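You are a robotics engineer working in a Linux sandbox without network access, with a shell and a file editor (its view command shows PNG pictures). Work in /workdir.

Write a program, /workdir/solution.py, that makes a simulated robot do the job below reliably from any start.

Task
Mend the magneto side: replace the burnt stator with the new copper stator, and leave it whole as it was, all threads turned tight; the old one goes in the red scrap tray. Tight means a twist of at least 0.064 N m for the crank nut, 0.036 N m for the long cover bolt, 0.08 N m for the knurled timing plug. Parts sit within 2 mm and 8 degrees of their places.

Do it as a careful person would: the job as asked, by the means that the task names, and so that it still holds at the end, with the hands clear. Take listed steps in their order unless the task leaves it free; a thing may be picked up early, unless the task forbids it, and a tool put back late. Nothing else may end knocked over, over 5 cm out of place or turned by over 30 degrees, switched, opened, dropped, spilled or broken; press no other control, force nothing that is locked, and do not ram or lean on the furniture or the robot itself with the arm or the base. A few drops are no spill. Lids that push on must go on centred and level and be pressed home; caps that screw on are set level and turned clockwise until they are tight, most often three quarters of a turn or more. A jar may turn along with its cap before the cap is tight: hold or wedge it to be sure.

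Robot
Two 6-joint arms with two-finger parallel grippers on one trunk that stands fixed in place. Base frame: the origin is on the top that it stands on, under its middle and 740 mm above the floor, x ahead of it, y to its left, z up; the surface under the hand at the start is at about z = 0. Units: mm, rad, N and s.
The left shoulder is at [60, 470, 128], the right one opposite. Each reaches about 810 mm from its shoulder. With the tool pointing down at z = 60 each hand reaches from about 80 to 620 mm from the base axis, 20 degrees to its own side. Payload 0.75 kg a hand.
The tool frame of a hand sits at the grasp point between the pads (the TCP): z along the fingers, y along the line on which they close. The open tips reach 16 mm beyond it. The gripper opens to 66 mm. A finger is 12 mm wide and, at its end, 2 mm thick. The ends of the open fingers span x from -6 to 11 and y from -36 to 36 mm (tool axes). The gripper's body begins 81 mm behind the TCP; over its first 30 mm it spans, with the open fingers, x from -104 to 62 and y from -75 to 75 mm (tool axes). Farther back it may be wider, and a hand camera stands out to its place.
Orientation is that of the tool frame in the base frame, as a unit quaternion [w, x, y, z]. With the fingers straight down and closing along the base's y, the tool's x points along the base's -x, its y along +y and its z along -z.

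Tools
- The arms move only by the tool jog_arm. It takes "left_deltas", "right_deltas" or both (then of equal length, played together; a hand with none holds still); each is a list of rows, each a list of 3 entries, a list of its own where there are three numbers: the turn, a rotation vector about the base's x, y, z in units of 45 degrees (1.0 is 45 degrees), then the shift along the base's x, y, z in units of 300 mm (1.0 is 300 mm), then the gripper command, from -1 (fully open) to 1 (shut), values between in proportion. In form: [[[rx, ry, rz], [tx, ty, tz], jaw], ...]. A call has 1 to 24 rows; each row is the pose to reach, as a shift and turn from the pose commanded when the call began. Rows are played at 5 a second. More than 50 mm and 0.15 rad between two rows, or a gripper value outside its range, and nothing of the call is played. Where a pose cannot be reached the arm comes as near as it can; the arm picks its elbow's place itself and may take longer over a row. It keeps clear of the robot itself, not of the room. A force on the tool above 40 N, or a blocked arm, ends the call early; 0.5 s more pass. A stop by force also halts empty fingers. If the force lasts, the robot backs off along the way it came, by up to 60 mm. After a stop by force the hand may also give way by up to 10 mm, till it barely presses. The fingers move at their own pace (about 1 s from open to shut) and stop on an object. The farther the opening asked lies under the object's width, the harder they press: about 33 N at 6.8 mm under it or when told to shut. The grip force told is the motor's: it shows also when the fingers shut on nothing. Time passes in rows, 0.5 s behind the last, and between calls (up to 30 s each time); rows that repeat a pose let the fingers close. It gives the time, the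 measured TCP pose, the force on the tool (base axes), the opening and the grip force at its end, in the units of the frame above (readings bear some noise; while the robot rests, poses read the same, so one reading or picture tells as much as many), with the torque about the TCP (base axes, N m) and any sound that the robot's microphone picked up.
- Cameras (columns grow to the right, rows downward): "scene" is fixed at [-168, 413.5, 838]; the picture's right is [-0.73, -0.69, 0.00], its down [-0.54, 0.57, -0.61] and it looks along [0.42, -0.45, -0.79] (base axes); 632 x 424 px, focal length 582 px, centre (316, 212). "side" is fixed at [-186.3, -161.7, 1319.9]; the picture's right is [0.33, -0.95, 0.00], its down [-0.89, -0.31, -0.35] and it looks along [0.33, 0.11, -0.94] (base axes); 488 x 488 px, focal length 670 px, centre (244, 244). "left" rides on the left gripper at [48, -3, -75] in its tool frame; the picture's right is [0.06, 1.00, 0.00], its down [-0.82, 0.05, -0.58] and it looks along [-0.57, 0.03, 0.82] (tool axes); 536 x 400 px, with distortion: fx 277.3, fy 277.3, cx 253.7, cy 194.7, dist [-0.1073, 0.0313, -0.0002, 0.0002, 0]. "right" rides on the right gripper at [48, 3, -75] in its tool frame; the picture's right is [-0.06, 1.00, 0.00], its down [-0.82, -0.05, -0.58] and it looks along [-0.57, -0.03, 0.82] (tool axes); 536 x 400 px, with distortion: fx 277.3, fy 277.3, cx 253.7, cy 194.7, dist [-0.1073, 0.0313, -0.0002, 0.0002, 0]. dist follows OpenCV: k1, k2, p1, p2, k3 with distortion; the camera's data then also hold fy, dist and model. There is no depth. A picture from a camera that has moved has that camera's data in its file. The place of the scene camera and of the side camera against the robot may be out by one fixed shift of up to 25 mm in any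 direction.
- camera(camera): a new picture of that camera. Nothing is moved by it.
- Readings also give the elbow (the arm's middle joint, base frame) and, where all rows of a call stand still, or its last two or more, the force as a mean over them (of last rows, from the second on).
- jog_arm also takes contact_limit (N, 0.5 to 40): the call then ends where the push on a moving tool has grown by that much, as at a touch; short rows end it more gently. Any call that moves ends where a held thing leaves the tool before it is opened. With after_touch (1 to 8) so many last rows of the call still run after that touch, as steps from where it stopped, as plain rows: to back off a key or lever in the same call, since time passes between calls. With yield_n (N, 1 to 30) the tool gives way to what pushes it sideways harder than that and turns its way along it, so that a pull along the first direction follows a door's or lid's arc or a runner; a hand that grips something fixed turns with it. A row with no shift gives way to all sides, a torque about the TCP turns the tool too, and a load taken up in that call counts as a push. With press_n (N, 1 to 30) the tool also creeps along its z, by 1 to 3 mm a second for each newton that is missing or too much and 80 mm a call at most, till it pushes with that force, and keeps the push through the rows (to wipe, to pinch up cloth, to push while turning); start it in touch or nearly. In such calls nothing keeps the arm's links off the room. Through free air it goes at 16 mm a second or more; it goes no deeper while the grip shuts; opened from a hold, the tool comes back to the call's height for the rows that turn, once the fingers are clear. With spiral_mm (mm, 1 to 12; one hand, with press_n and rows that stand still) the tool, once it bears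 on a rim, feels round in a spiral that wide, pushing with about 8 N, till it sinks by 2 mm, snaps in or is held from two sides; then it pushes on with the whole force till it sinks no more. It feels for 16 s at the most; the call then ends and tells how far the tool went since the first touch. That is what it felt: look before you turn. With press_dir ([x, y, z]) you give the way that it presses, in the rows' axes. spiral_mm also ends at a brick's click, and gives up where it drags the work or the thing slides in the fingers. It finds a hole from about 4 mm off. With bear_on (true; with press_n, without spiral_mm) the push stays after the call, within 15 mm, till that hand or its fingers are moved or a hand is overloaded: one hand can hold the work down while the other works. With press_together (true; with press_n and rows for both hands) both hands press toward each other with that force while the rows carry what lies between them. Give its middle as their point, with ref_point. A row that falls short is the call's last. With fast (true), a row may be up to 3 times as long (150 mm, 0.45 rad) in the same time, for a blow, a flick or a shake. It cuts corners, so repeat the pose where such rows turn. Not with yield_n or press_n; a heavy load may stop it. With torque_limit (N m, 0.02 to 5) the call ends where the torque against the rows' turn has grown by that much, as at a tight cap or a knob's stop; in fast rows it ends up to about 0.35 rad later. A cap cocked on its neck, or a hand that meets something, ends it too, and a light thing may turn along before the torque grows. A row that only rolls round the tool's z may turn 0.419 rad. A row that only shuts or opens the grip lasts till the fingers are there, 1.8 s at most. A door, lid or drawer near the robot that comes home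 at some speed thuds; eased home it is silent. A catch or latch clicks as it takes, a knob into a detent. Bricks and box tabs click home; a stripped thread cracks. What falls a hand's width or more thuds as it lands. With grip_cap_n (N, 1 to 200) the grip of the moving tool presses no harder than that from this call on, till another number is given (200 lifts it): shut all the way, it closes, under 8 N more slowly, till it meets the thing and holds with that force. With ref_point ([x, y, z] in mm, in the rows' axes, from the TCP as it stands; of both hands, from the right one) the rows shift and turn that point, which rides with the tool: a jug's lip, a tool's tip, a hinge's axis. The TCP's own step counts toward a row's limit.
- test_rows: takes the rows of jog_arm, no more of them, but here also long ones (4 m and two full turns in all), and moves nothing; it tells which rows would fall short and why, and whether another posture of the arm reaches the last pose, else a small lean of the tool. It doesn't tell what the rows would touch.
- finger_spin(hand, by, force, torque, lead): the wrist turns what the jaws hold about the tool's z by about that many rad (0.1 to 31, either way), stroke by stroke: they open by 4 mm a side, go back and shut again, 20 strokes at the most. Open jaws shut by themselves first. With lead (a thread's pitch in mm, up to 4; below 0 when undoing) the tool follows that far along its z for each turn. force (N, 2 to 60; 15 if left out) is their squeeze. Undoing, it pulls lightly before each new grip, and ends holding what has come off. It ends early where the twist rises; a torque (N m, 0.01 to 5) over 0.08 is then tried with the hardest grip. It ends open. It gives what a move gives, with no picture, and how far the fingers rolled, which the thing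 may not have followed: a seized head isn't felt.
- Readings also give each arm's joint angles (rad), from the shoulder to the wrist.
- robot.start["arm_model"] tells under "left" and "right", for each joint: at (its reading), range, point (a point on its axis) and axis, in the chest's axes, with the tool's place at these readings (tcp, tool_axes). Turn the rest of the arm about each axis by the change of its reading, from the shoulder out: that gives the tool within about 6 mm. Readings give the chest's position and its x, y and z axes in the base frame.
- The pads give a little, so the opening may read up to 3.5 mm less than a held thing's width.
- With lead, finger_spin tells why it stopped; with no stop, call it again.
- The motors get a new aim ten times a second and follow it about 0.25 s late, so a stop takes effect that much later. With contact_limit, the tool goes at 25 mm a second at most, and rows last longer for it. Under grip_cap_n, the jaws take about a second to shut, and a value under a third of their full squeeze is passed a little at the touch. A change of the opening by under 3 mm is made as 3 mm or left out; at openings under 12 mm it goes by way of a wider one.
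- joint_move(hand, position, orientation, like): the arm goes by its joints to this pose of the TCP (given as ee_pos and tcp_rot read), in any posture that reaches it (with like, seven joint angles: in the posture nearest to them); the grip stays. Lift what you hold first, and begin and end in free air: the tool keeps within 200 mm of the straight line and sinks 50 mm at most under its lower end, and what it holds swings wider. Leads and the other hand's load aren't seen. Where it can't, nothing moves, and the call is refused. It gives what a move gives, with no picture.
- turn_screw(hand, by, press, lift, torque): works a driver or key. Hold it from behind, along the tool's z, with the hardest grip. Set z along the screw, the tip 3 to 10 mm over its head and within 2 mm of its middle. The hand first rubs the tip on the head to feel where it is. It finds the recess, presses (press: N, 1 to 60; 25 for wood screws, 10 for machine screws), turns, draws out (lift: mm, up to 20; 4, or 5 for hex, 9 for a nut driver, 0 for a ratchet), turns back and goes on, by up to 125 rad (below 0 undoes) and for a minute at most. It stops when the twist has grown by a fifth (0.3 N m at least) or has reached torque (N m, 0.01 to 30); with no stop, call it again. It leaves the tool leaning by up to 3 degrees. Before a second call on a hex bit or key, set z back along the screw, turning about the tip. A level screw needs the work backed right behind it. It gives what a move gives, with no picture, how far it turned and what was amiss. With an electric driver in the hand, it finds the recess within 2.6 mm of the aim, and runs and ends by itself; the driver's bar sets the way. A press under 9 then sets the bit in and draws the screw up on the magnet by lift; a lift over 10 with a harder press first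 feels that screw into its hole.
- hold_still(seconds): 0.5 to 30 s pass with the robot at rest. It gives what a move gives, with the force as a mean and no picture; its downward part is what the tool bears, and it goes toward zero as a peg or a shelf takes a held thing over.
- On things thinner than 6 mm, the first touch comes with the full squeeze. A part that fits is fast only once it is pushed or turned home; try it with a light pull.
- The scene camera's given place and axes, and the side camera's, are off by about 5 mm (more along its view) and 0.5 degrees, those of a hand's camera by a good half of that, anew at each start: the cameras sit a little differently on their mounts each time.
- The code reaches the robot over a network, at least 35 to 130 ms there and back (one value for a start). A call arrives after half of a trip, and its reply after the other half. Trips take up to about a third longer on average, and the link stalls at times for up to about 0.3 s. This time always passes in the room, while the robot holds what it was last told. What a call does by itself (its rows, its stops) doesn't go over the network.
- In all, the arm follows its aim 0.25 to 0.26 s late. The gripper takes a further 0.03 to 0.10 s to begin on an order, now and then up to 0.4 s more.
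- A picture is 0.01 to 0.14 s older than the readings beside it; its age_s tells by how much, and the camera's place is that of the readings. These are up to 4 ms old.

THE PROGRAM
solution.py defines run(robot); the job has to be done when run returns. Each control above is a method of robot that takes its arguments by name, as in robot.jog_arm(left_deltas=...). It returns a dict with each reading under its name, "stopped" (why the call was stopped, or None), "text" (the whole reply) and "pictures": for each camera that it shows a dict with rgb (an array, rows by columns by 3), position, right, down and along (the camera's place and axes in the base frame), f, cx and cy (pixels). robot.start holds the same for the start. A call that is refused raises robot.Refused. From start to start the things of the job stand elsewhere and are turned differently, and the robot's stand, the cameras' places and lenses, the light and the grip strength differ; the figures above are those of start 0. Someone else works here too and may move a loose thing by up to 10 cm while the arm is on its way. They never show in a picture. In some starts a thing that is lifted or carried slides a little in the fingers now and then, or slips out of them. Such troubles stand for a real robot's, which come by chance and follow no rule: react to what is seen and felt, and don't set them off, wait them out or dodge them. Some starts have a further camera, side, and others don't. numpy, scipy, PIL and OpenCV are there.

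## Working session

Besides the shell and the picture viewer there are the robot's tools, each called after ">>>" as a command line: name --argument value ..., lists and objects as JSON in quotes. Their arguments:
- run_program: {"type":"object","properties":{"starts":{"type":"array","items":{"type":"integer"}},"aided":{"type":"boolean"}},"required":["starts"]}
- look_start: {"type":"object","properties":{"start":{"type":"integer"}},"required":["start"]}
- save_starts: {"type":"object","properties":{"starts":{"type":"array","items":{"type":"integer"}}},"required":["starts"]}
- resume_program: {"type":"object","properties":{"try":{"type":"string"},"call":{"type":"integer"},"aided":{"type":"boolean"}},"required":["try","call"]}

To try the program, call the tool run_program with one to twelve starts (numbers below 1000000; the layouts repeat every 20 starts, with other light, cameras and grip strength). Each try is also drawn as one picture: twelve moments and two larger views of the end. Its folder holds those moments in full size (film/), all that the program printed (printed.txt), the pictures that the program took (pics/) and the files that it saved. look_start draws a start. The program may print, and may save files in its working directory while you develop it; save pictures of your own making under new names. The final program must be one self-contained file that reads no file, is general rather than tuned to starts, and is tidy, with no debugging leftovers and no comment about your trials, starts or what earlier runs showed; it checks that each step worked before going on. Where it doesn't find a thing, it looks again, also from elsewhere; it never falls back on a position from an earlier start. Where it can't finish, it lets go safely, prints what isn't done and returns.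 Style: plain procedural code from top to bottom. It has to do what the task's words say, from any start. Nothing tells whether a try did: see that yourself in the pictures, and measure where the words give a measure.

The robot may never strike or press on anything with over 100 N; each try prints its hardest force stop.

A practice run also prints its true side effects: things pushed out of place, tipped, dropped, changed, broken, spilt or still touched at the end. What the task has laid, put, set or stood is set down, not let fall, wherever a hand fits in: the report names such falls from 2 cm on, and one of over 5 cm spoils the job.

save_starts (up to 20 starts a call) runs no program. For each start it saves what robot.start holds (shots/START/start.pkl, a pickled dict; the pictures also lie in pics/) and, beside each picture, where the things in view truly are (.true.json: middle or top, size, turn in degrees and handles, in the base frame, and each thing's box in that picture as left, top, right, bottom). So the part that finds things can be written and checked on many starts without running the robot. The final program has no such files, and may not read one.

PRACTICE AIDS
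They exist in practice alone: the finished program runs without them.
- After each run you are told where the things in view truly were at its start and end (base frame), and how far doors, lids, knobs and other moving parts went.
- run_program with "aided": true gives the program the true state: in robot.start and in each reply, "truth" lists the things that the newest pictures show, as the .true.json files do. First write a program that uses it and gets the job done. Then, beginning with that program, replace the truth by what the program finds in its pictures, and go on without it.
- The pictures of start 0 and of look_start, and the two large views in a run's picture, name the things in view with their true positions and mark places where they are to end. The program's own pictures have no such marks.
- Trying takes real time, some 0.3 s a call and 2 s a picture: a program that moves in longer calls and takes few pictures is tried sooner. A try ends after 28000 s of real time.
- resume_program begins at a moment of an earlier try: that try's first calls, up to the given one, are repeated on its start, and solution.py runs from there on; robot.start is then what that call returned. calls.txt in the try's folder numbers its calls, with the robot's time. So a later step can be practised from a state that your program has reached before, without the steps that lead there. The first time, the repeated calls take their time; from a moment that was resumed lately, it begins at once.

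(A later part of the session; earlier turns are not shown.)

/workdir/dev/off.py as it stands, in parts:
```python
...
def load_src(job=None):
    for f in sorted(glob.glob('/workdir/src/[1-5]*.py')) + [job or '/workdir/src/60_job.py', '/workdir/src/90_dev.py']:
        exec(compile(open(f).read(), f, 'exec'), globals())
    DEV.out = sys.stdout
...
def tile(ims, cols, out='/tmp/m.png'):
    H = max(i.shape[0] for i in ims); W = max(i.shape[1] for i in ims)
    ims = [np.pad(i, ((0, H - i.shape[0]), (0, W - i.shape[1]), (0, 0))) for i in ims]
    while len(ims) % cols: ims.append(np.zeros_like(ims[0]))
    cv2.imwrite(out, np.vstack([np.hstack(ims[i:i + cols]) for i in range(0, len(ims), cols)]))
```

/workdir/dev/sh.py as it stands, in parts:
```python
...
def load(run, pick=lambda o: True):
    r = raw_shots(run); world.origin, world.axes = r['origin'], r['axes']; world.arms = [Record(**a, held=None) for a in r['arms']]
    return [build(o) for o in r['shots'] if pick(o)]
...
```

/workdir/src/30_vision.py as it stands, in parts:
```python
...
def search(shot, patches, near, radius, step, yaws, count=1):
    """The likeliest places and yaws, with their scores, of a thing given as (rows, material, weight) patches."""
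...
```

>>> run_program --starts '[2039,539,559,544,545,553,554,549]' --aided true

```text
start 2039: the program ran to its end; ended at 1595 s after 954 calls; force stops 0; side effects: none; picture: runs/080_start2039/film.png
truly, at the start (base frame, mm): small sprocket middle [220.0, -122.0, 69.0], turned -90.0 degrees; domed magneto cover middle [194.0, 19.0, 94.0], turned -90.0 degrees; neutral switch middle [150.0, -115.0, 64.0], turned -90.0 degrees; copper stator middle [91.0, -296.0, 8.0], turned 107.0 degrees; sprocket collar middle [220.0, -122.0, 81.0], turned -90.0 degrees; long cover bolt middle [266.0, -28.0, 88.0], turned -90.0 degrees; long cover bolt middle [192.0, 90.0, 88.0], turned -90.0 degrees; long cover bolt middle [127.0, -32.0, 88.0], turned -90.0 degrees; knurled timing plug middle [195.0, 10.0, 130.0], turned -90.0 degrees; mag scrap top [169.0, 278.0, 4.0], turned -76.0 degrees; leaflet middle [479.0, -59.0, 133.0], turned -95.0 degrees; red scrap tray middle [169.0, 278.0, 11.0], turned -76.0 degrees
truly, at the end (base frame, mm): small sprocket middle [220.0, -122.0, 69.0], turned -90.0 degrees; domed magneto cover middle [194.0, 18.0, 94.0], turned -90.0 degrees; neutral switch middle [150.0, -115.0, 64.0], turned -90.0 degrees; copper stator middle [195.0, 10.0, 66.0], turned -90.0 degrees; sprocket collar middle [220.0, -122.0, 81.0], turned -90.0 degrees; long cover bolt middle [266.0, -28.0, 88.0], turned 92.0 degrees; long cover bolt middle [192.0, 90.0, 88.0], turned 97.0 degrees; long cover bolt middle [127.0, -32.0, 88.0], turned -131.0 degrees; knurled timing plug middle [195.0, 10.0, 130.0], turned -90.0 degrees; burnt stator middle [169.0, 275.0, 12.0], turned -90.0 degrees; mag scrap top [169.0, 278.0, 4.0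], turned -76.0 degrees; red scrap tray middle [169.0, 278.0, 11.0], turned -76.0 degrees
Trying again, because the flywheel left the fingers.
The stator is replaced and the engine is whole again.

start 539: the program ran to its end; ended at 1575 s after 897 calls; force stops 0; side effects: none; picture: runs/080_start539/film.png
truly, at the start (base frame, mm): small sprocket middle [220.0, -122.0, 69.0], turned -90.0 degrees; domed magneto cover middle [194.0, 19.0, 94.0], turned -90.0 degrees; neutral switch middle [150.0, -115.0, 64.0], turned -90.0 degrees; copper stator middle [91.0, -296.0, 8.0], turned 107.0 degrees; sprocket collar middle [220.0, -122.0, 81.0], turned -90.0 degrees; long cover bolt middle [266.0, -28.0, 88.0], turned -90.0 degrees; long cover bolt middle [192.0, 90.0, 88.0], turned -90.0 degrees; long cover bolt middle [127.0, -32.0, 88.0], turned -90.0 degrees; knurled timing plug middle [195.0, 10.0, 130.0], turned -90.0 degrees; mag scrap top [169.0, 278.0, 4.0], turned -76.0 degrees; leaflet middle [479.0, -59.0, 133.0], turned -95.0 degrees; red scrap tray middle [169.0, 278.0, 11.0], turned -76.0 degrees
truly, at the end (base frame, mm): small sprocket middle [220.0, -122.0, 69.0], turned -90.0 degrees; domed magneto cover middle [195.0, 18.0, 94.0], turned -90.0 degrees; neutral switch middle [150.0, -115.0, 64.0], turned -90.0 degrees; copper stator middle [195.0, 10.0, 66.0], turned -90.0 degrees; sprocket collar middle [220.0, -122.0, 81.0], turned -90.0 degrees; long cover bolt middle [266.0, -28.0, 88.0], turned 95.0 degrees; long cover bolt middle [192.0, 90.0, 88.0], turned 108.0 degrees; long cover bolt middle [127.0, -32.0, 88.0], turned -108.0 degrees; knurled timing plug middle [195.0, 10.0, 130.0], turned -90.0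 degrees; burnt stator middle [167.0, 278.0, 12.0], turned -91.0 degrees; mag scrap top [169.0, 278.0, 4.0], turned -76.0 degrees; red scrap tray middle [169.0, 278.0, 11.0], turned -76.0 degrees
The stator is replaced and the engine is whole again.

start 559: the program ran to its end; ended at 1118 s after 724 calls; force stops 4, the hardest at 50 N; side effects: none; picture: runs/080_start559/film.png
truly, at the start (base frame, mm): small sprocket middle [220.0, -122.0, 69.0], turned -90.0 degrees; domed magneto cover middle [194.0, 19.0, 94.0], turned -90.0 degrees; oil seal middle [220.0, -122.0, 55.0], turned -90.0 degrees; neutral switch middle [150.0, -115.0, 64.0], turned -90.0 degrees; copper stator middle [91.0, -296.0, 8.0], turned 107.0 degrees; sprocket collar middle [220.0, -122.0, 81.0], turned -90.0 degrees; long cover bolt middle [266.0, -27.0, 88.0], turned -90.0 degrees; long cover bolt middle [192.0, 90.0, 88.0], turned -90.0 degrees; long cover bolt middle [127.0, -32.0, 88.0], turned -90.0 degrees; knurled timing plug middle [195.0, 10.0, 130.0], turned -90.0 degrees; mag scrap top [169.0, 278.0, 4.0], turned -76.0 degrees; leaflet middle [479.0, -59.0, 133.0], turned -95.0 degrees; red scrap tray middle [169.0, 278.0, 11.0], turned -76.0 degrees
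truly, at the end (base frame, mm): small flywheel middle [195.0, 10.0, 75.0], turned -90.0 degrees; thick washer middle [195.0, 9.0, 96.0], turned -82.0 degrees; small sprocket middle [220.0, -122.0, 69.0], turned -90.0 degrees; hollow dowel middle [259.0, 60.0, 60.0], turned -90.0 degrees; hollow dowel middle [125.0, 51.0, 60.0], turned -91.0 degrees; domed magneto cover middle [431.0, 447.0, 34.0], turned -90.0 degrees; oil seal middle [220.0, -122.0, 55.0], turned -90.0 degrees; neutral switch middle [150.0, -115.0, 64.0], turned -90.0 degrees; copper stator middle [195.0, 10.0, 66.0], turned -90.0 degrees; pick-up coil middle [253.0, 10.0, 64.0], turned -90.0 degrees; sprocket collar middle [220.0, -122.0, 81.0], turned -90.0 degrees; crank nut middle [180.0, -94.0, 59.0], turned -169.0 degrees; long cover bolt middle [502.0, 401.0, 37.0], turned 99.0 degrees; long cover bolt middle [429.0, 518.0, 37.0], turned 65.0 degrees; long cover bolt middle [364.0, 397.0, 37.0], turned -89.0 degrees; knurled timing plug middle [432.0, 438.0, 70.0], turned -90.0 degrees
Stopped because the fingers do not find the crank nut. Not done: refit and tighten the crank nut; refit the cover; tighten the cover bolts; tighten the timing plug

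start 544: the program ran to its end; ended at 1503 s after 908 calls; force stops 0; side effects: none; picture: runs/080_start544/film.png
truly, at the start (base frame, mm): small sprocket middle [220.0, -72.0, 69.0], turned -90.0 degrees; domed magneto cover middle [194.0, 69.0, 94.0], turned -90.0 degrees; neutral switch middle [150.0, -65.0, 64.0], turned -90.0 degrees; copper stator middle [178.0, -201.0, 8.0], turned 177.0 degrees; sprocket collar middle [220.0, -72.0, 81.0], turned -90.0 degrees; long cover bolt middle [266.0, 22.0, 88.0], turned -90.0 degrees; long cover bolt middle [192.0, 140.0, 88.0], turned -90.0 degrees; long cover bolt middle [127.0, 18.0, 88.0], turned -90.0 degrees; knurled timing plug middle [195.0, 60.0, 130.0], turned -90.0 degrees; mag scrap top [188.0, 295.0, 4.0], turned -95.0 degrees; leaflet middle [489.0, 122.0, 133.0], turned -86.0 degrees; red scrap tray middle [188.0, 295.0, 11.0], turned -95.0 degrees
truly, at the end (base frame, mm): small sprocket middle [220.0, -72.0, 69.0], turned -90.0 degrees; domed magneto cover middle [194.0, 69.0, 94.0], turned -90.0 degrees; neutral switch middle [150.0, -65.0, 64.0], turned -90.0 degrees; copper stator middle [195.0, 60.0, 66.0], turned -90.0 degrees; sprocket collar middle [220.0, -72.0, 81.0], turned -90.0 degrees; long cover bolt middle [266.0, 22.0, 88.0], turned 93.0 degrees; long cover bolt middle [192.0, 140.0, 88.0], turned 69.0 degrees; long cover bolt middle [127.0, 18.0, 88.0], turned -53.0 degrees; knurled timing plug middle [195.0, 61.0, 130.0], turned -90.0 degrees; burnt stator middle [189.0, 294.0, 12.0], turned -90.0 degrees; mag scrap top [188.0, 295.0, 4.0], turned -95.0 degrees; red scrap tray middle [188.0, 295.0, 11.0], turned -95.0 degrees
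The stator is replaced and the engine is whole again.

start 545: the program ran to its end; ended at 1504 s after 913 calls; force stops 0; side effects: none; picture: runs/080_start545/film.png
truly, at the start (base frame, mm): small sprocket middle [270.0, -72.0, 69.0], turned -90.0 degrees; domed magneto cover middle [244.0, 69.0, 94.0], turned -90.0 degrees; neutral switch middle [200.0, -65.0, 64.0], turned -90.0 degrees; copper stator middle [102.0, -146.0, 8.0], turned 169.0 degrees; sprocket collar middle [270.0, -72.0, 81.0], turned -90.0 degrees; long cover bolt middle [316.0, 22.0, 88.0], turned -90.0 degrees; long cover bolt middle [242.0, 140.0, 88.0], turned -90.0 degrees; long cover bolt middle [177.0, 18.0, 88.0], turned -90.0 degrees; knurled timing plug middle [245.0, 60.0, 130.0], turned -90.0 degrees; mag scrap top [214.0, 325.0, 4.0], turned -75.0 degrees; red scrap tray middle [214.0, 325.0, 11.0], turned -75.0 degrees; leaflet middle [459.0, 62.0, 133.0], turned -93.0 degrees
truly, at the end (base frame, mm): small sprocket middle [270.0, -72.0, 69.0], turned -90.0 degrees; domed magneto cover middle [244.0, 68.0, 94.0], turned -90.0 degrees; neutral switch middle [200.0, -65.0, 64.0], turned -90.0 degrees; copper stator middle [245.0, 60.0, 66.0], turned -90.0 degrees; sprocket collar middle [270.0, -72.0, 81.0], turned -90.0 degrees; long cover bolt middle [316.0, 22.0, 88.0], turned -28.0 degrees; long cover bolt middle [242.0, 140.0, 88.0], turned 70.0 degrees; long cover bolt middle [177.0, 18.0, 88.0], turned -97.0 degrees; knurled timing plug middle [245.0, 59.0, 130.0], turned -90.0 degrees; burnt stator middle [212.0, 324.0, 12.0], turned -89.0 degrees; mag scrap top [214.0, 325.0, 4.0], turned -76.0 degrees; red scrap tray middle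 [214.0, 325.0, 11.0], turned -76.0 degrees
The stator is replaced and the engine is whole again.

start 553: the program ran to its end; ended at 1627 s after 997 calls; force stops 0; side effects: none; picture: runs/080_start553/film.png
truly, at the start (base frame, mm): small sprocket middle [220.0, -122.0, 69.0], turned -90.0 degrees; domed magneto cover middle [194.0, 19.0, 94.0], turned -90.0 degrees; neutral switch middle [150.0, -115.0, 64.0], turned -90.0 degrees; copper stator middle [139.0, -290.0, 8.0], turned -44.0 degrees; sprocket collar middle [220.0, -122.0, 81.0], turned -90.0 degrees; long cover bolt middle [266.0, -27.0, 88.0], turned -90.0 degrees; long cover bolt middle [192.0, 90.0, 88.0], turned -90.0 degrees; long cover bolt middle [127.0, -32.0, 88.0], turned -90.0 degrees; knurled timing plug middle [195.0, 10.0, 130.0], turned -90.0 degrees; mag scrap top [283.0, 243.0, 4.0], turned -87.0 degrees; leaflet middle [444.0, -108.0, 133.0], turned -77.0 degrees; red scrap tray middle [283.0, 243.0, 11.0], turned -87.0 degrees
truly, at the end (base frame, mm): small sprocket middle [220.0, -122.0, 69.0], turned -90.0 degrees; domed magneto cover middle [192.0, 21.0, 100.0], turned -88.0 degrees; neutral switch middle [150.0, -115.0, 64.0], turned -90.0 degrees; copper stator middle [195.0, 10.0, 66.0], turned -90.0 degrees; sprocket collar middle [220.0, -122.0, 81.0], turned -90.0 degrees; long cover bolt middle [317.0, -72.0, 5.0], turned -171.0 degrees; long cover bolt middle [188.0, 92.0, 97.0], turned 72.0 degrees; long cover bolt middle [127.0, -32.0, 93.0], turned -124.0 degrees; knurled timing plug middle [192.0, 11.0, 136.0], turned -88.0 degrees; burnt stator middle [286.0, 242.0, 12.0], turned -90.0 degrees; mag scrap top [283.0,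 243.0, 4.0], turned -87.0 degrees; red scrap tray middle [283.0, 243.0, 11.0], turned -87.0 degrees
Trying again, because the cover does not sit in its place.
Trying again, because the cover left the fingers.
Trying again, because the cover left the fingers.
Trying again, because the cover left the fingers.
Trying again, because the cover left the fingers.
Trying again, because the cover left the fingers.
Trying again, because the cover left the fingers.
Trying again, because the cover left the fingers.
Trying again, because the cover left the fingers.
Trying again, because the cover left the fingers.
Trying again, because the cover left the fingers.
Stopped because the cover could not be moved. Not done: refit the cover; tighten the cover bolts; tighten the timing plug

start 554: the program ran to its end; ended at 1566 s after 933 calls; force stops 0; side effects: none; picture: runs/080_start554/film.png
truly, at the start (base frame, mm): small sprocket middle [270.0, -72.0, 69.0], turned -90.0 degrees; domed magneto cover middle [244.0, 69.0, 94.0], turned -90.0 degrees; neutral switch middle [200.0, -65.0, 64.0], turned -90.0 degrees; copper stator middle [122.0, -194.0, 8.0], turned -21.0 degrees; sprocket collar middle [270.0, -72.0, 81.0], turned -90.0 degrees; long cover bolt middle [316.0, 22.0, 88.0], turned -90.0 degrees; long cover bolt middle [242.0, 140.0, 88.0], turned -90.0 degrees; long cover bolt middle [177.0, 18.0, 88.0], turned -90.0 degrees; knurled timing plug middle [245.0, 60.0, 130.0], turned -90.0 degrees; mag scrap top [189.0, 297.0, 4.0], turned -72.0 degrees; leaflet middle [494.0, 50.0, 133.0], turned -94.0 degrees; red scrap tray middle [189.0, 297.0, 11.0], turned -72.0 degrees
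truly, at the end (base frame, mm): small sprocket middle [270.0, -72.0, 69.0], turned -90.0 degrees; domed magneto cover middle [244.0, 69.0, 94.0], turned -90.0 degrees; neutral switch middle [200.0, -65.0, 64.0], turned -90.0 degrees; copper stator middle [245.0, 60.0, 66.0], turned -90.0 degrees; sprocket collar middle [270.0, -72.0, 81.0], turned -90.0 degrees; long cover bolt middle [316.0, 22.0, 88.0], turned 91.0 degrees; long cover bolt middle [242.0, 140.0, 88.0], turned 87.0 degrees; long cover bolt middle [177.0, 18.0, 88.0], turned 73.0 degrees; knurled timing plug middle [245.0, 60.0, 130.0], turned -90.0 degrees; burnt stator middle [186.0, 296.0, 12.0], turned -92.0 degrees; mag scrap top [189.0, 297.0, 4.0], turned -72.0 degrees; red scrap tray middle [189.0, 297.0, 11.0], turned -72.0 degrees
The stator is replaced and the engine is whole again.

start 549: the program ran to its end; ended at 1685 s after 991 calls; force stops 1, the hardest at 54 N; side effects: none; picture: runs/080_start549/film.png
truly, at the start (base frame, mm): small sprocket middle [220.0, -72.0, 69.0], turned -90.0 degrees; domed magneto cover middle [194.0, 69.0, 94.0], turned -90.0 degrees; neutral switch middle [150.0, -65.0, 64.0], turned -90.0 degrees; copper stator middle [34.0, -246.0, 8.0], turned -89.0 degrees; sprocket collar middle [220.0, -72.0, 81.0], turned -90.0 degrees; long cover bolt middle [266.0, 22.0, 88.0], turned -90.0 degrees; long cover bolt middle [192.0, 140.0, 88.0], turned -90.0 degrees; long cover bolt middle [127.0, 18.0, 88.0], turned -90.0 degrees; knurled timing plug middle [195.0, 60.0, 130.0], turned -90.0 degrees; mag scrap top [151.0, 307.0, 4.0], turned -79.0 degrees; leaflet middle [463.0, 25.0, 133.0], turned -83.0 degrees; red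 scrap tray middle [151.0, 307.0, 11.0], turned -79.0 degrees
truly, at the end (base frame, mm): small sprocket middle [220.0, -72.0, 69.0], turned -90.0 degrees; domed magneto cover middle [195.0, 68.0, 94.0], turned -90.0 degrees; neutral switch middle [150.0, -65.0, 64.0], turned -90.0 degrees; copper stator middle [195.0, 60.0, 66.0], turned -90.0 degrees; sprocket collar middle [220.0, -72.0, 81.0], turned -90.0 degrees; long cover bolt middle [266.0, 22.0, 88.0], turned 63.0 degrees; long cover bolt middle [192.0, 140.0, 88.0], turned 78.0 degrees; long cover bolt middle [127.0, 18.0, 88.0], turned -54.0 degrees; knurled timing plug middle [196.0, 60.0, 130.0], turned -90.0 degrees; burnt stator middle [151.0, 311.0, 12.0], turned 31.0 degrees; mag scrap top [151.0, 307.0, 4.0], turned -79.0 degrees; red scrap tray middle [151.0, 307.0, 11.0], turned -79.0 degrees
Trying again, because the burnt stator left the fingers.
The stator is replaced and the engine is whole again.
```

```bash
cd /workdir; awk '/== refit and tighten/{p=1} p' runs/080_start559/log.txt | sed 's/ \+/ /g' | cut -c1-170 | head -40
```

```text
[635 1001] == refit and tighten the crank nut
[640 1008] guess crank nut [155.99 230.49 0.34] -0.7 t 0 0.98 0.98 60 True
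[640 1008] guess crank nut [347.42 11.86 -1.33] 6.3 t 0 0.54 0.54 43 False
[640 1008] found crank nut [155.99 230.49 0.34] -0.7 t 0 T[155, 232, 6] y179 t0
[640 1008] grip [-0. -0. -1.] 89 0.0
[644 1013] again [0.97 1.04 0.04] -1.3 t 0 0.95 0.95
[651 1021] again [0.01 0.29 0.11] -0.5 t 0 0.92 0.92
[653 1023] shut crank nut 18.7 [159.03 232.41 18.72] T[155, 232, 6] y160 t1
[654 1023] hold crank nut [-1.37 -0.16 -0.12] [ 0. 0. -1.04] 0.71 0.55 T[155, 232, 6] y160 t1
[665 1042] over crank nut [ -0.43 0.19 131.37] T[-1, -2, 120] y-116 t1
[668 1045] rests crank nut 3.1 [ -0.07 -0.59 125.64] T[-1, -3, 115] y-118 t9
[675 1053] MISS crank nut 9.2 [ 0.46 1.8 123.67] [ 0.23 1.99 123.4 ]
[676 1054] STOP stopped in row 3 (left hand): the force on the tool passed its limit at 47 N (the readings are from after the 
[681 1060] sight left 13 226 0.99 [-0.28 -0.16 -0.11] [ 0.05 -0.01 -0.03]
[689 1071] MISS crank nut 9.2 [ 0.73 2.4 121.94] [ 0.23 1.99 122.4 ]
[690 1072] STOP stopped in row 3 (left hand): the force on the tool passed its limit at 50 N (the readings are from after the 
[695 1078] sight left 14 221 0.98 [0.21 0.11 0.11] [ 0.04 -0.04 0.04]
[701 1087] MISS crank nut 9.2 [ 0.76 1.83 121.1 ] [ 0.23 1.99 121.4 ]
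[702 1088] STOP stopped in row 3 (left hand): the force on the tool passed its limit at 46 N (the readings are from after the 
[707 1094] sight left 15 219 0.96 [ 0.03 0.23 -0.08] [-0. 0.01 0.02]
[713 1102] MISS crank nut 9.2 [ 0.81 2.48 120.29] [ 0.23 1.99 120.4 ]
[714 1103] STOP stopped in row 3 (left hand): the force on the tool passed its limit at 50 N (the readings are from after the 
[719 1109] sight left 16 224 0.99 [ 0.13 -0.05 -0.13] [ 0.01 -0.07 0.06]
[719 1109] STUCK the fingers do not find the crank nut Traceback (most recent call last):
 File "solution.py", line 1952, in run
 step()
 ~~~~^^
 File "solution.py", line 1892, in refit_nut
 tighten(arm, NUT, CRANK)
 ~~~~~~~^^^^^^^^^^^^^^^^^
 File "solution.py", line 1680, in tighten
 take_head(arm, kind, low + max(left, 0) * UP, loose_end if kind.length else 0, kind.squeeze)
 ~~~~~~~~~^^^^^^^^^^^^^^^^^^^^^^^^^^^^^^^^^^^^^^^^^^^^^^^^^^^^^^^^^^^^^^^^^^^^^^^^^^^^^^^^^^^
 File "solution.py", line 1629, in take_head
 raise Stuck(f'the fingers do not find the {kind.name}')
<run_path>.Stuck: the fingers do not find the crank nut
```

```bash
cd /workdir; awk '/== refit the cover/{p=1} p' runs/080_start553/log.txt | sed 's/ \+/ /g' | cut -c1-170 | head -48
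```

```text
[694 1137] == refit the cover
[699 1145] guess cover [276.36 255.51 -0.32] 0.2 t 0 0.93 0.93 78 True
[699 1145] found cover [276.36 255.51 -0.32] 0.2 t 0 T[275, 264, 34] y0 t0
[699 1145] grip [-0. -0. -1.] 45 0.0
[702 1149] again [-0.14 -0.11 -0.13] -0.2 t 0 0.91 0.69
[706 1153] again [ 0.15 -0.14 -0.06] -0.1 t 0 0.95 0.62
[708 1156] shut cover 27.7 [277.81 253.81 84.63] T[276, 264, 34] y0 t0
[709 1156] hold cover [0.54 0.22 0.17] [-0. 0.03 -0.1 ] 0.88 0.44 T[276, 264, 34] y0 t0
[714 1164] hold cover [-0.12 0.01 0.13] [-0.09 0.03 0.4 ] 0.86 0.44 T[-2, 8, 163] y0 t0
[723 1176] over cover [ 1.81 -1.17 158.58] T[-1, 9, 107] y1 t0
[723 1176] rests cover 0.8 [ 1.81 -1.17 158.58] T[-1, 9, 107] y1 t0
[729 1183] lies cover [0.75 1.12 6.31] [ 1.01 -2.23 0.6 ] 0.89 0.67 T[-2, 10, 100] y1 t3
[729 1183] LOST the cover does not sit in its place [ 1.91 -0.92 202.41] T[-2, 10, 100] y1 t3
[734 1188] guess cover [ 0.49 1.76 66.67] -179.6 t 3 0.82 0.82 69 True
[734 1188] guess cover [ 0.54 1.87 66.68] -179.5 t 3 0.81 0.81 68 True
[734 1188] found cover [ 0.49 1.76 66.67] -179.6 t 3 T[-2, 10, 100] y1 t3
[734 1188] grip [ 0.04 0.02 -1. ] 15 0.0
[736 1197] again [-0.04 -0.54 -0.47] -179.3 t 2 0.84 0.62
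[739 1200] again [0.2 0.16 0.09] -179.2 t 2 0.89 0.58
[751 1216] shut cover 27.7 [ -2.46 -2.08 151.65] T[-2, 10, 100] y1 t3
[752 1216] hold cover [ 0.07 0.58 -0.12] [-0.17 -0.11 -0.1 ] 0.75 0.39 T[-2, 10, 100] y1 t3
[755 1227] STOP stopped in row 14 (left hand): the held thing left the tool; the commanded pose is now the measured one
[756 1228] LOST the cover left the fingers [ -2.35 -2.79 170.68] T[-3, 11, 100] y2 t3
[762 1234] guess cover [-0.15 2.52 66.45] -178.6 t 3 0.83 0.8 67 True
[762 1234] guess cover [-0.14 2.54 66.48] -178.5 t 3 0.79 0.76 64 True
[762 1234] found cover [-0.15 2.52 66.45] -178.6 t 3 T[-3, 11, 100] y2 t3
[762 1234] grip [ 0.04 0.02 -1. ] 16 0.0
[764 1242] again [ 0. -0.05 -0.11] -178.3 t 3 0.92 0.69
[770 1249] again [-0.23 0.25 -0.18] -178.3 t 3 0.85 0.56
[776 1258] shut cover 27.7 [ -2.92 -1.73 150.94] T[-3, 11, 100] y2 t3
[777 1258] hold cover [ 0.72 0.1 -0.23] [-0.05 0.1 0.1 ] 0.93 0.48 T[-3, 11, 100] y2 t3
[780 1269] STOP stopped in row 14 (left hand): the held thing left the tool; the commanded pose is now the measured one
[781 1270] LOST the cover left the fingers [ -3.08 -2.26 172.15] T[-3, 11, 100] y2 t3
[787 1276] guess cover [-0. 2.61 66.42] -178.6 t 3 0.82 0.8 67 True
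[787 1276] guess cover [ 0. 2.7 66.54] -178.6 t 3 0.8 0.79 66 True
[787 1276] found cover [-0. 2.61 66.42] -178.6 t 3 T[-3, 11, 100] y2 t3
[787 1276] grip [ 0.04 0.02 -1. ] 16 0.0
[789 1285] again [-0.19 -0.03 -0.02] -178.1 t 3 0.83 0.62
[796 1293] again [-0.17 0.27 0.05] -178.1 t 3 0.91 0.6
[798 1295] shut cover 27.7 [ -3.34 -0.36 150.96] T[-3, 11, 100] y2 t3
[799 1295] hold cover [-1.16 0.18 -0.3 ] [-0.1 -0.29 0.1 ] 0.95 0.49 T[-3, 11, 100] y2 t3
[802 1307] STOP stopped in row 14 (left hand): the held thing left the tool; the commanded pose is now the measured one
[803 1307] LOST the cover left the fingers [ -2.28 -1.81 172.95] T[-3, 11, 100] y2 t3
[809 1313] guess cover [-0.11 3.23 66.55] -178.5 t 3 0.83 0.82 69 True
[809 1313] guess cover [-0.12 3.26 66.56] -178.5 t 3 0.83 0.82 69 True
[809 1313] found cover [-0.11 3.23 66.55] -178.5 t 3 T[-3, 11, 100] y2 t3
[809 1313] grip [ 0.04 0.03 -1. ] 16 0.0
[811 1322] again [-0.25 -0.61 0.13] -178.3 t 3 0.78 0.6
```

```bash
cd /workdir; cat /tmp/w/tb.py; python /tmp/w/tb.py 080_start553 712-790 | cut -c1-220 | head -30; sed -n '715,729p' runs/080_start553/calls.txt | tr '\n' ' '
```

```text
exec(open('/workdir/dev/off.py').read()); load_src()
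R=dev_load('/workdir/runs/'+sys.argv[1]); a,b=map(int,sys.argv[2].split('-'))
crank=[np.array(t['centre'])*FLAT for t in R[0][2]['truth'] if 'plug' in t['name']][0]
for i in range(a,b+1):
    n,k,r=R[i]; h='left' if any('left' in str(x) for x in list(k)+[k.get('hand',''),k.get('camera','')]) else 'right'
    T=r.get('truth',[]); s=''
    for t in T:
        if 'bolt' in t['name'] or 'plug' in t['name'] or 'domed' in t['name']:
            s+=' %s%s/%d/%d'%(t['name'].split()[-1][0],np.int32(np.array(t['centre'])-crank).tolist(),t['yaw']+90,t['tilt'])
    print(i,n[:3],len(k.get(h+'_deltas',[])),np.round(r.get(h+'_force',[0])),r.get(h+'_grip_width'),s.replace(', ',','))
712 jog 10 [  7. -12.  -1.] 27.7  c[14,175,162]/9/0 b[91,141,155]/197/0 b[0,246,156]/186/0 b[-45,115,155]/-16/0 p[16,167,197]/9/0
713 jog 7 [ -2.   7. -10.] 27.7  c[-2,8,163]/0/0 b[70,-38,157]/188/0 b[-4,80,157]/177/0 b[-69,-43,157]/-24/0 p[-1,-1,199]/0/0
714 cam 0 [0] None  c[-2,8,163]/0/0 b[70,-38,157]/188/0 b[-4,80,157]/177/0 b[-69,-43,157]/-24/0 p[-1,-1,199]/0/0
715 jog 4 [  3. -11.  -6.] 27.7  c[-1,10,113]/0/0 b[71,-35,107]/189/0 b[-4,82,107]/178/0 b[-68,-41,106]/-24/0 p[0,2,149]/0/0
716 jog 4 [  3. -10.  -5.] 27.7  c[0,9,113]/0/0 b[72,-37,107]/189/0 b[-4,81,106]/178/0 b[-67,-43,107]/-24/0 p[1,0,149]/0/0
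717 jog 3 [ 0. -0. -2.] 27.7  c[0,9,108]/0/0 b[71,-37,103]/189/0 b[-4,80,102]/178/0 b[-67,-43,102]/-24/0 p[0,0,144]/0/0
718 jog 4 [-2.  6. -8.] 27.7  c[-1,9,108]/0/0 b[71,-36,102]/189/0 b[-4,81,102]/178/0 b[-67,-42,102]/-24/0 p[0,0,144]/0/0
719 jog 4 [  3. -11.  -1.] 27.7  c[0,7,107]/0/1 b[72,-38,102]/189/1 b[-3,79,100]/178/1 b[-67,-44,101]/-24/1 p[1,-1,143]/0/1
720 jog 4 [ 2. -6. -6.] 27.7  c[0,8,107]/0/1 b[72,-38,102]/189/1 b[-3,79,100]/178/1 b[-67,-44,101]/-24/1 p[0,-1,143]/0/1
721 jog 4 [ 2. -5. -6.] 27.7  c[0,8,107]/0/1 b[72,-38,102]/189/1 b[-4,80,100]/178/1 b[-67,-44,101]/-24/1 p[0,-1,143]/0/1
722 jog 4 [ 1. -5. -6.] 27.7  c[0,8,107]/0/1 b[72,-37,101]/189/1 b[-4,80,100]/178/1 b[-67,-43,101]/-24/1 p[0,0,143]/0/1
723 jog 4 [ 1. -4. -5.] 27.7  c[-1,9,107]/1/0 b[71,-36,101]/189/0 b[-4,81,100]/178/0 b[-67,-43,101]/-23/0 p[0,1,143]/1/0
724 jog 1 [ 0. -3.  0.] 45.9  c[-2,10,100]/1/3 b[36,-86,87]/-34/28 b[-5,80,96]/201/3 b[-68,-42,93]/-36/0 p[-2,0,136]/1/3
725 joi 0 [ 3. -6.  3.] 45.9  c[-2,10,100]/1/3 b[122,-82,5]/-84/87 b[-5,80,96]/201/3 b[-68,-42,93]/-36/0 p[-2,0,136]/1/3
726 jog 1 [ 2. -7.  4.] 45.9  c[-2,10,100]/1/3 b[122,-82,5]/-81/86 b[-5,80,96]/201/3 b[-68,-42,93]/-36/0 p[-2,0,136]/1/3
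727 jog 5 [-5. 16. -7.] 45.9  c[-2,10,100]/1/3 b[122,-82,5]/-81/86 b[-5,80,96]/201/3 b[-68,-42,93]/-36/0 p[-2,0,136]/1/3
728 jog 1 [-1.  1. -0.] 65.8  c[-2,10,100]/1/3 b[122,-82,5]/-81/86 b[-5,80,96]/201/3 b[-68,-42,93]/-36/0 p[-2,0,136]/1/3
729 cam 0 [0] None  c[-2,10,100]/1/3 b[122,-82,5]/-81/86 b[-5,80,96]/201/3 b[-68,-42,93]/-36/0 p[-2,0,136]/1/3
730 jog 1 [ 0.  2. -1.] 65.8  c[-2,10,100]/1/3 b[122,-82,5]/-81/86 b[-5,80,96]/201/3 b[-68,-42,93]/-36/0 p[-2,0,136]/1/3
731 jog 4 [-5. 16. -8.] 65.8  c[-2,10,100]/1/3 b[122,-82,5]/-81/86 b[-5,80,96]/201/3 b[-68,-42,93]/-36/0 p[-2,0,136]/1/3
732 jog 1 [-4. 15. -7.] 65.8  c[-2,10,100]/1/3 b[122,-82,5]/-81/86 b[-5,80,96]/201/3 b[-68,-42,93]/-36/0 p[-2,0,136]/1/3
733 jog 7 [-0. -3. -1.] 65.8  c[-2,10,100]/1/3 b[122,-82,5]/-81/86 b[-5,80,96]/201/3 b[-68,-42,93]/-36/0 p[-2,0,136]/1/3
734 cam 0 [0] None  c[-2,10,100]/1/3 b[122,-82,5]/-81/86 b[-5,80,96]/201/3 b[-68,-42,93]/-36/0 p[-2,0,136]/1/3
735 jog 4 [-1.  4.  1.] 65.8  c[-2,10,100]/1/3 b[122,-82,5]/-81/86 b[-5,80,96]/201/3 b[-68,-42,93]/-36/0 p[-2,0,136]/1/3
736 cam 0 [0] None  c[-2,10,100]/1/3 b[122,-82,5]/-81/86 b[-5,80,96]/201/3 b[-68,-42,93]/-36/0 p[-2,0,136]/1/3
737 jog 1 [-1.  7. -2.] 45.9  c[-2,10,100]/1/3 b[122,-82,5]/-81/86 b[-5,80,96]/201/3 b[-68,-42,93]/-36/0 p[-2,0,136]/1/3
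738 jog 4 [  5. -19.   4.] 45.9  c[-2,10,100]/1/3 b[122,-82,5]/-81/86 b[-5,80,96]/201/3 b[-68,-42,93]/-36/0 p[-2,0,136]/1/3
739 cam 0 [0] None  c[-2,10,100]/1/3 b[122,-82,5]/-81/86 b[-5,80,96]/201/3 b[-68,-42,93]/-36/0 p[-2,0,136]/1/3
740 jog 3 [-1.  1. -1.] 45.9  c[-2,10,100]/1/3 b[122,-82,5]/-81/86 b[-5,80,96]/201/3 b[-68,-42,93]/-36/0 p[-2,0,136]/1/3
741 jog 4 [ 2. -7.  2.] 45.9  c[-2,10,100]/1/3 b[122,-82,5]/-81/86 b[-5,80,96]/201/3 b[-68,-42,93]/-36/0 p[-2,0,136]/1/3
715 1165.5 s jog_arm 716 1166.8 s jog_arm 717 1168.0 s jog_arm 718 1169.4 s jog_arm 719 1170.8 s jog_arm 720 1172.3 s jog_arm 721 1173.7 s jog_arm 722 1175.0 s jog_arm 723 1176.4 s jog_arm 724 1177.8 s jog_arm 725 1178.6 s joint_move 726 1179.4 s jog_arm 727 1181.0 s jog_arm 728 1183.0 s jog_arm 729 1183.1 s camera 
```

```bash
cd /workdir; for r in runs/0[5-8]*_start*; do [ -f $r/log.txt ] && awk -v r=${r#runs/} '/== refit and tighten/{p=1} /== refit the cover/{p=0} p && /shut crank|hold crank|rests crank/ {printf "%s ", $0} END{print r}' $r/log.txt; done | sed 's/ \+/ /g' | python3 -c "
import sys,re
rows=[]
for l in sys.stdin:
    m=re.search(r'shut crank nut (\S+) .*?y(-?\d+) t.*?hold crank nut \[(.*?)\] \[(.*?)\] (\S+) (\S+).*rests crank nut (\S+) \[.*?\] T\[(.*?)\] y\S+ t(\d+)',l)
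    if m: rows.append((float(m[1]),m[2],m[3],m[5],m[7],m[8],m[9],l.split()[-1]))
rows.sort(reverse=True); print(len(rows))
for r in rows[:7]: print(r)
print(sorted(r[3] for r in rows)[:8]); print(sorted((int(r[6]),r[5],r[4],r[7]) for r in rows)[-8:])
"
```

```text
70
(18.7, '79', ' 0.51 0.05 -0.09', '0.74', '-0.8', '0, 0, 110', '0', '076_start525')
(18.7, '160', '-1.37 -0.16 -0.12', '0.71', '3.1', '-1, -3, 115', '9', '080_start559')
(18.7, '101', ' 0.18 -0.16 -0.03', '0.76', '-1.0', '0, 0, 110', '0', '057_start510')
(18.7, '-160', ' 0.65 0.01 -0.05', '0.72', '-0.9', '0, 0, 110', '0', '075_start519')
(18.4, '140', '-0.04 0.28 -0.02', '0.75', '1.4', '0, 0, 110', '0', '080_start544')
(18.3, '-101', '-0.33 0.12 0.02', '0.8', '-0.4', '0, 0, 110', '0', '050_start1005')
(18.1, '77', '-0.06 0.21 -0.03', '0.73', '0.2', '0, 0, 110', '0', '056_start405')
['0.69', '0.71', '0.72', '0.73', '0.74', '0.74', '0.75', '0.76']
[(0, '0, 0, 110', '1.6', '080_start539'), (0, '0, 0, 110', '1.7', '067_start2004'), (0, '0, 0, 110', '1.7', '068_start2004'), (0, '0, 0, 110', '1.7', '069_start2004'), (0, '0, 1, 115', '4.5', '075_start511'), (1, '1, 2, 115', '4.5', '075_start512'), (4, '0, -1, 115', '4.8', '076_start528'), (9, '-1, -3, 115', '3.1', '080_start559')]
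```

```bash
cd /workdir; for r in runs/0[5-8]*_start*; do [ -f $r/log.txt ] && awk -v r=${r#runs/} '/== refit and tighten/{p=1} /== refit the cover/{p=0} p && /again|shut crank|hold crank|over crank|rests crank/ {printf "%s ", $0} END{print r}' $r/log.txt; done | sed 's/ \+/ /g' | python3 -c "
import sys,re
rows=[]
for l in sys.stdin:
    m=re.search(r'shut crank nut (\S+) \[(.*?)\].*?y(-?\d+) t.*?hold crank nut \[(.*?)\] \[(.*?)\] (\S+) (\S+).*over crank nut \[(.*?)\] T\[(.*?)\].*rests crank nut (\S+) \[.*?\] T\[(.*?)\] y\S+ t(\d+)',l)
    if m: rows.append((float(m[1]),float(m[2].split()[2]),(int(m[3])+30)%60-30,m[4].split()[0],m[6],round(float(m[8].split()[2])-float(m[9].split(',')[2]),1),m[9],m[10],m[12],l.split()[-1][-9:]))
rows.sort(reverse=True); seen=set()
for r in rows:
    if r[:2] in seen: continue
    seen.add(r[:2])
    if r[0]>16.6: print(*r)
import numpy as np
a=np.array([(r[0],r[1],r[5]) for r in rows]); 
for lo,hi in((0,16.6),(16.6,17.6),(17.6,30)):
    b=a[(a[:,0]>lo)&(a[:,0]<=hi)]; print(lo,hi,len(b),b.mean(0).round(2),b.std(0).round(2))
"; ls runs/080_start559/pics | grep png | tail -9 | tr '\n' ' '
```

```text
18.7 18.72 -20 -1.37 0.71 11.4 -1, -2, 120 3.1 9 _start559
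18.7 18.52 20 0.65 0.72 11.7 0, -2, 119 -0.9 0 _start519
18.7 18.39 -19 0.18 0.76 11.9 1, 0, 119 -1.0 0 _start510
18.7 18.25 19 0.51 0.74 11.0 0, -1, 120 -0.8 0 _start525
18.4 18.17 20 -0.04 0.75 13.8 0, 0, 118 1.4 0 _start544
18.3 15.56 19 -0.33 0.8 12.5 0, -1, 117 -0.4 0 start1005
18.1 18.77 17 -0.06 0.73 12.6 0, 0, 118 0.2 0 _start405
18.0 18.0 17 0.52 0.69 12.4 0, -1, 118 -0.5 0 _start508
17.9 17.79 -20 -0.29 0.74 12.7 0, -2, 117 4.8 4 _start528
17.5 17.84 12 0.31 0.85 12.5 1, 0, 118 4.0 0 _start516
0 16.6 60 [16.12 18.26 12.8 ] [0.08 0.78 0.64]
16.6 17.6 1 [17.5  17.84 12.5 ] [0. 0. 0.]
17.6 30 9 [18.39 18.02 12.22] [0.31 0.92 0.78]
669_left.png 697_left.png 701_left.png 708_left.png 711_left.png 739_left.png 753_left.png 765_left.png 778_left.png 
```

```bash
cd /workdir; cat > /tmp/w/al.py <<'EOF'
import os; os.environ['OMP_NUM_THREADS']='1'; os.environ['OPENBLAS_NUM_THREADS']='1'
import sys, pickle, numpy as np
np.set_printoptions(precision=1, suppress=True)
run=sys.argv[1]; G={}; exec(compile(open(f'/workdir/runs/{run}/solution.py').read(), run, 'exec'), G)
class End(BaseException): pass
S={}
class R:
    Refused=type('Refused',(Exception,),{})
    def __init__(s): s.f=open(f'/workdir/runs/{run}/rec.pkl','rb'); s.start=pickle.load(s.f)[2]; S['c']=[np.array(t['centre'])*[1,1,0] for t in s.start['truth'] if 'plug' in t['name']][0]
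    def __getattr__(s,n):
        def f(**k):
            m,_,r=pickle.load(s.f); assert m==n
            G['DEV'].last=r; S['t']=r.get('truth',S.get('t'))
            if 'refused' in r: raise s.Refused()
            return r
        return f
def note(*a):
    if a[0]==' rests' and a[1]=='cover':
        arm=G['world'].arm; g=arm.held.grip; p,Rt=G['pose'](arm); A=Rt@g.R.T; t=p-A@g.p
        b=np.array([np.array(x['centre'])-S['c'] for x in S['t'] if 'bolt' in x['name']]); B=np.array(G['BOLTS'])
        d=np.array([b[np.argmin(np.linalg.norm((b-x)[:,:2],axis=1))]-x for x in B]) if len(b)==3 else np.zeros((3,3))
        yaw=np.mean([np.cross(x,e)[2] for x,e in zip(B,d)])/6400*57.3
        print(run[-9:], 'believed', t-[0,0,60], G['turn_vector'](A)*57.3, 'true', d.mean(0)-[0,0,88], 'yaw %.1f'%yaw, 'q6 %.1f'%arm.q[5]); raise End
G['note']=note; G['true']=lambda n:''; G['print']=lambda *a:None
try: G['real_run'](R())
except End: pass
EOF
python - <<'EOF'
import pickle
f=open('/workdir/runs/080_start553/rec.pkl','rb'); s=pickle.load(f)[2]; print([t for t in s['truth'] if 'bolt' in t['name']][0])
EOF
ls -d runs/080_* runs/076_* runs/075_* | cut -c6- | timeout 560 xargs -P2 -n1 python /tmp/w/al.py 2>&1 | head -40
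```

```text
{'name': 'long cover bolt', 'centre': [266.0, -27.0, 88.0], 'size': [14.0, 14.0, 73.0], 'yaw': -90.0, 'tilt': 0, 'foot_top_z': [51.0, 124.0]}
_start512 believed [-0.3   0.17 13.73] [ 0.1   0.01 -0.01] true [-1.   -0.33 13.33] yaw 0.1 q6 0.6
_start511 believed [-0.16  0.36 11.78] [0.08 0.01 0.04] true [-0.67  0.33 11.33] yaw -0.1 q6 1.6
_start514 believed [ 0.53 -0.2  13.51] [-0.17 -0.15  0.14] true [ 0.33 -0.   13.33] yaw 0.4 q6 0.3
_start513 believed [ 0.06 -0.1  13.82] [-0.12  0.1   0.11] true [ 0.    0.33 13.33] yaw 0.9 q6 0.5
_start515 believed [-0.52 -0.24 13.37] [-0.01 -0.    0.02] true [-1. -0. 13.] yaw 0.3 q6 0.1
_start516 believed [-0.37  0.33 13.3 ] [-0.01  0.1   0.07] true [-0.67 -0.   13.  ] yaw 0.4 q6 0.6
_start518 believed [ 0.52 -0.15 11.29] [ 0.03 -0.07 -0.08] true [ 0.67 -1.   11.  ] yaw 0.5 q6 1.8
_start517 believed [ 0.1   0.37 13.54] [ 0.21 -0.11  0.21] true [-0.33 -0.   13.  ] yaw -0.6 q6 0.5
_start520 believed [ 0.13  0.17 13.46] [ 0.01 -0.13 -0.02] true [ 0.    0.33 13.  ] yaw 0.1 q6 0.4
_start521 believed [ 0.04 -0.57 13.96] [-0.07  0.03 -0.06] true [-0.67 -0.   13.33] yaw 0.4 q6 0.3
_start522 believed [ 0.07 -0.1  11.48] [ 0.15 -0.07 -0.05] true [-0.33  0.33 11.  ] yaw -0.0 q6 0.5
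_start519 believed [ 0.21 -0.07 13.62] [-0.14  0.04 -0.13] true [ 0.   -0.   13.33] yaw -0.5 q6 0.5
_start523 believed [ 0.28 -0.1  12.51] [-0.2   0.15 -0.16] true [ 0. -1. 12.] yaw -0.5 q6 0.6
_start524 believed [-0.46  0.08 13.81] [-0.44  0.04 -0.02] true [-1.33  0.33 13.67] yaw 0.8 q6 0.5
_start526 believed [-0.46 -0.22 12.73] [ 0.   -0.06  0.12] true [-1.33 -0.67 12.  ] yaw -0.0 q6 0.6
_start525 believed [-0.22 -0.43 13.79] [-0.2  -0.11 -0.1 ] true [-0.67 -0.67 13.33] yaw 0.2 q6 0.4
_start527 believed [ 0.04 -0.21 13.3 ] [0.17 0.01 0.03] true [-0.67  0.33 12.67] yaw -0.1 q6 0.8
_start528 believed [ 0.41  0.38 11.82] [ 0.04 -0.05  0.02] true [-0.33 -0.   11.33] yaw 0.5 q6 0.4
_start530 believed [ 0.09  0.4  12.09] [ 0.08 -0.03  0.09] true [-0.33  0.67 11.67] yaw -0.8 q6 0.9
_start531 believed [-0.37  0.04 12.47] [-0.16  0.03  0.07] true [-0.33 -0.   12.  ] yaw 0.2 q6 1.6
_start532 believed [-0.13 -0.43 12.62] [ 0.1  -0.01 -0.12] true [-0.33 -0.33 12.33] yaw -0.0 q6 0.6
_start533 believed [ 0.13 -0.25 13.14] [0.04 0.12 0.1 ] true [-0.33 -1.   13.  ] yaw 0.5 q6 0.5
_start534 believed [ 0.41 -0.34 12.88] [-0.1   0.02  0.02] true [-0.33 -0.   12.33] yaw 0.5 q6 0.3
start2039 believed [-0.09  0.55 13.63] [0.02 0.03 0.09] true [-0.33  1.   13.33] yaw 0.5 q6 0.5
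_start539 believed [-0.15 -0.31 12.13] [ 0.09 -0.02 -0.11] true [-0.67 -0.   12.  ] yaw 0.8 q6 0.5
_start544 believed [-0.15 -0.56 13.81] [-0.17  0.09 -0.06] true [-0.33 -0.67 13.67] yaw -0.0 q6 0.5
_start545 believed [-0.49 -0.21 12.84] [-0.11 -0.08  0.01] true [-1.   -1.   12.33] yaw 0.3 q6 0.7
_start549 believed [-0.35 -0.49 13.82] [-0.14  0.11  0.04] true [-0.67 -0.33 13.67] yaw -0.1 q6 0.7
_start553 believed [ 0.31  0.33 13.28] [-0.13 -0.07  0.21] true [ 0.    0.67 12.67] yaw 0.9 q6 0.5
_start554 believed [ 0.02 -0.46 12.72] [-0.03 -0.04 -0.13] true [-0.67 -0.67 12.  ] yaw -0.1 q6 0.6
```

```bash
cd /workdir; python - <<'EOF'
import re,glob,numpy as np
true={'512':.1,'511':-.1,'514':.4,'513':.9,'515':.3,'516':.4,'518':.5,'517':-.6,'520':.1,'521':.4,'522':0,'519':-.5,'523':-.5,'524':.8,'526':0,'525':.2,'527':-.1,'528':.5,'530':-.8,'531':.2,'532':0,'533':.5,'534':.5,'2039':.5,'539':.8,'544':0,'545':.3,'549':-.1,'553':.9,'554':-.1}
rows=[]
for k,y in true.items():
    f=(glob.glob(f'runs/080_start{k}/log.txt') or glob.glob(f'runs/07[56]_start{k}/log.txt'))[0]; s=open(f).read(); s=s[s.index('== refit the cover'):]
    s0=s[:s.index('rests cover')]
    holds=[float(m.split()[2]) for m in re.findall(r'hold cover \[.*?\] \[(.*?)\]',s0)]
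    lies=[float(x) for x in re.search(r'lies cover \[.*?\] \[(.*?)\]',s)[1].split()]
    sight=[float(m.split()[2]) for m in re.findall(r'sight \w+ \d+ \d+ \S+ \[.*?\] \[(.*?)\]',s)]
    rows.append((y,holds[0],holds[-1],lies[2],sight[0] if sight else 0))
a=np.array(rows); np.set_printoptions(precision=2,suppress=True); print(a.mean(0),a.std(0)); print(np.corrcoef(a.T)[0])
print(a[np.argsort(a[:,0])][[0,1,2,3,-6,-5,-4,-3,-2,-1]])
EOF
ls runs/080_start553/pics | grep png | awk -F_ '$1>740 && $1<830' | tr '\n' ' '
cat > /tmp/w/v.py <<'EOF'
exec(open('/workdir/dev/off.py').read()); load_src()
ims=[]
for run,calls in (('080_start553',(709,714)),('076_start530',(669,679))):
    f=open(f'/workdir/runs/{run}/rec.pkl','rb')
    for i in range(max(calls)+1):
        n,k,r=pickle.load(f)
        if i in calls: ims.append(np.array(list(r['pictures'].values())[0]['rgb'],np.uint8)[:,:,::-1])
tile(ims,2)
EOF
python /tmp/w/v.py
```

```text
[ 0.18 -0.04  0.15 -0.1  -0.01] [0.43 0.18 0.27 0.47 0.13]
[ 1.    0.12  0.71 -0.25  0.33]
[[-0.8  -0.   -0.4   0.7   0.  ]
 [-0.6  -0.2  -0.1   0.1  -0.28]
 [-0.5  -0.4   0.3   0.   -0.05]
 [-0.5   0.2  -0.6  -0.2   0.07]
 [ 0.5  -0.1   0.3  -0.6   0.14]
 [ 0.5   0.1   0.1  -0.4  -0.05]
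 [ 0.8  -0.1   0.5   0.1   0.26]
 [ 0.8   0.    0.5  -0.5  -0.17]
 [ 0.9   0.2   0.7   0.6   0.32]
 [ 0.9  -0.1   0.4   0.6   0.  ]]
758_left.png 761_left.png 765_left.png 768_left.png 774_left.png 789_left.png 794_left.png 796_left.png 799_left.png 812_left.png 823_left.png 825_left.png 
```

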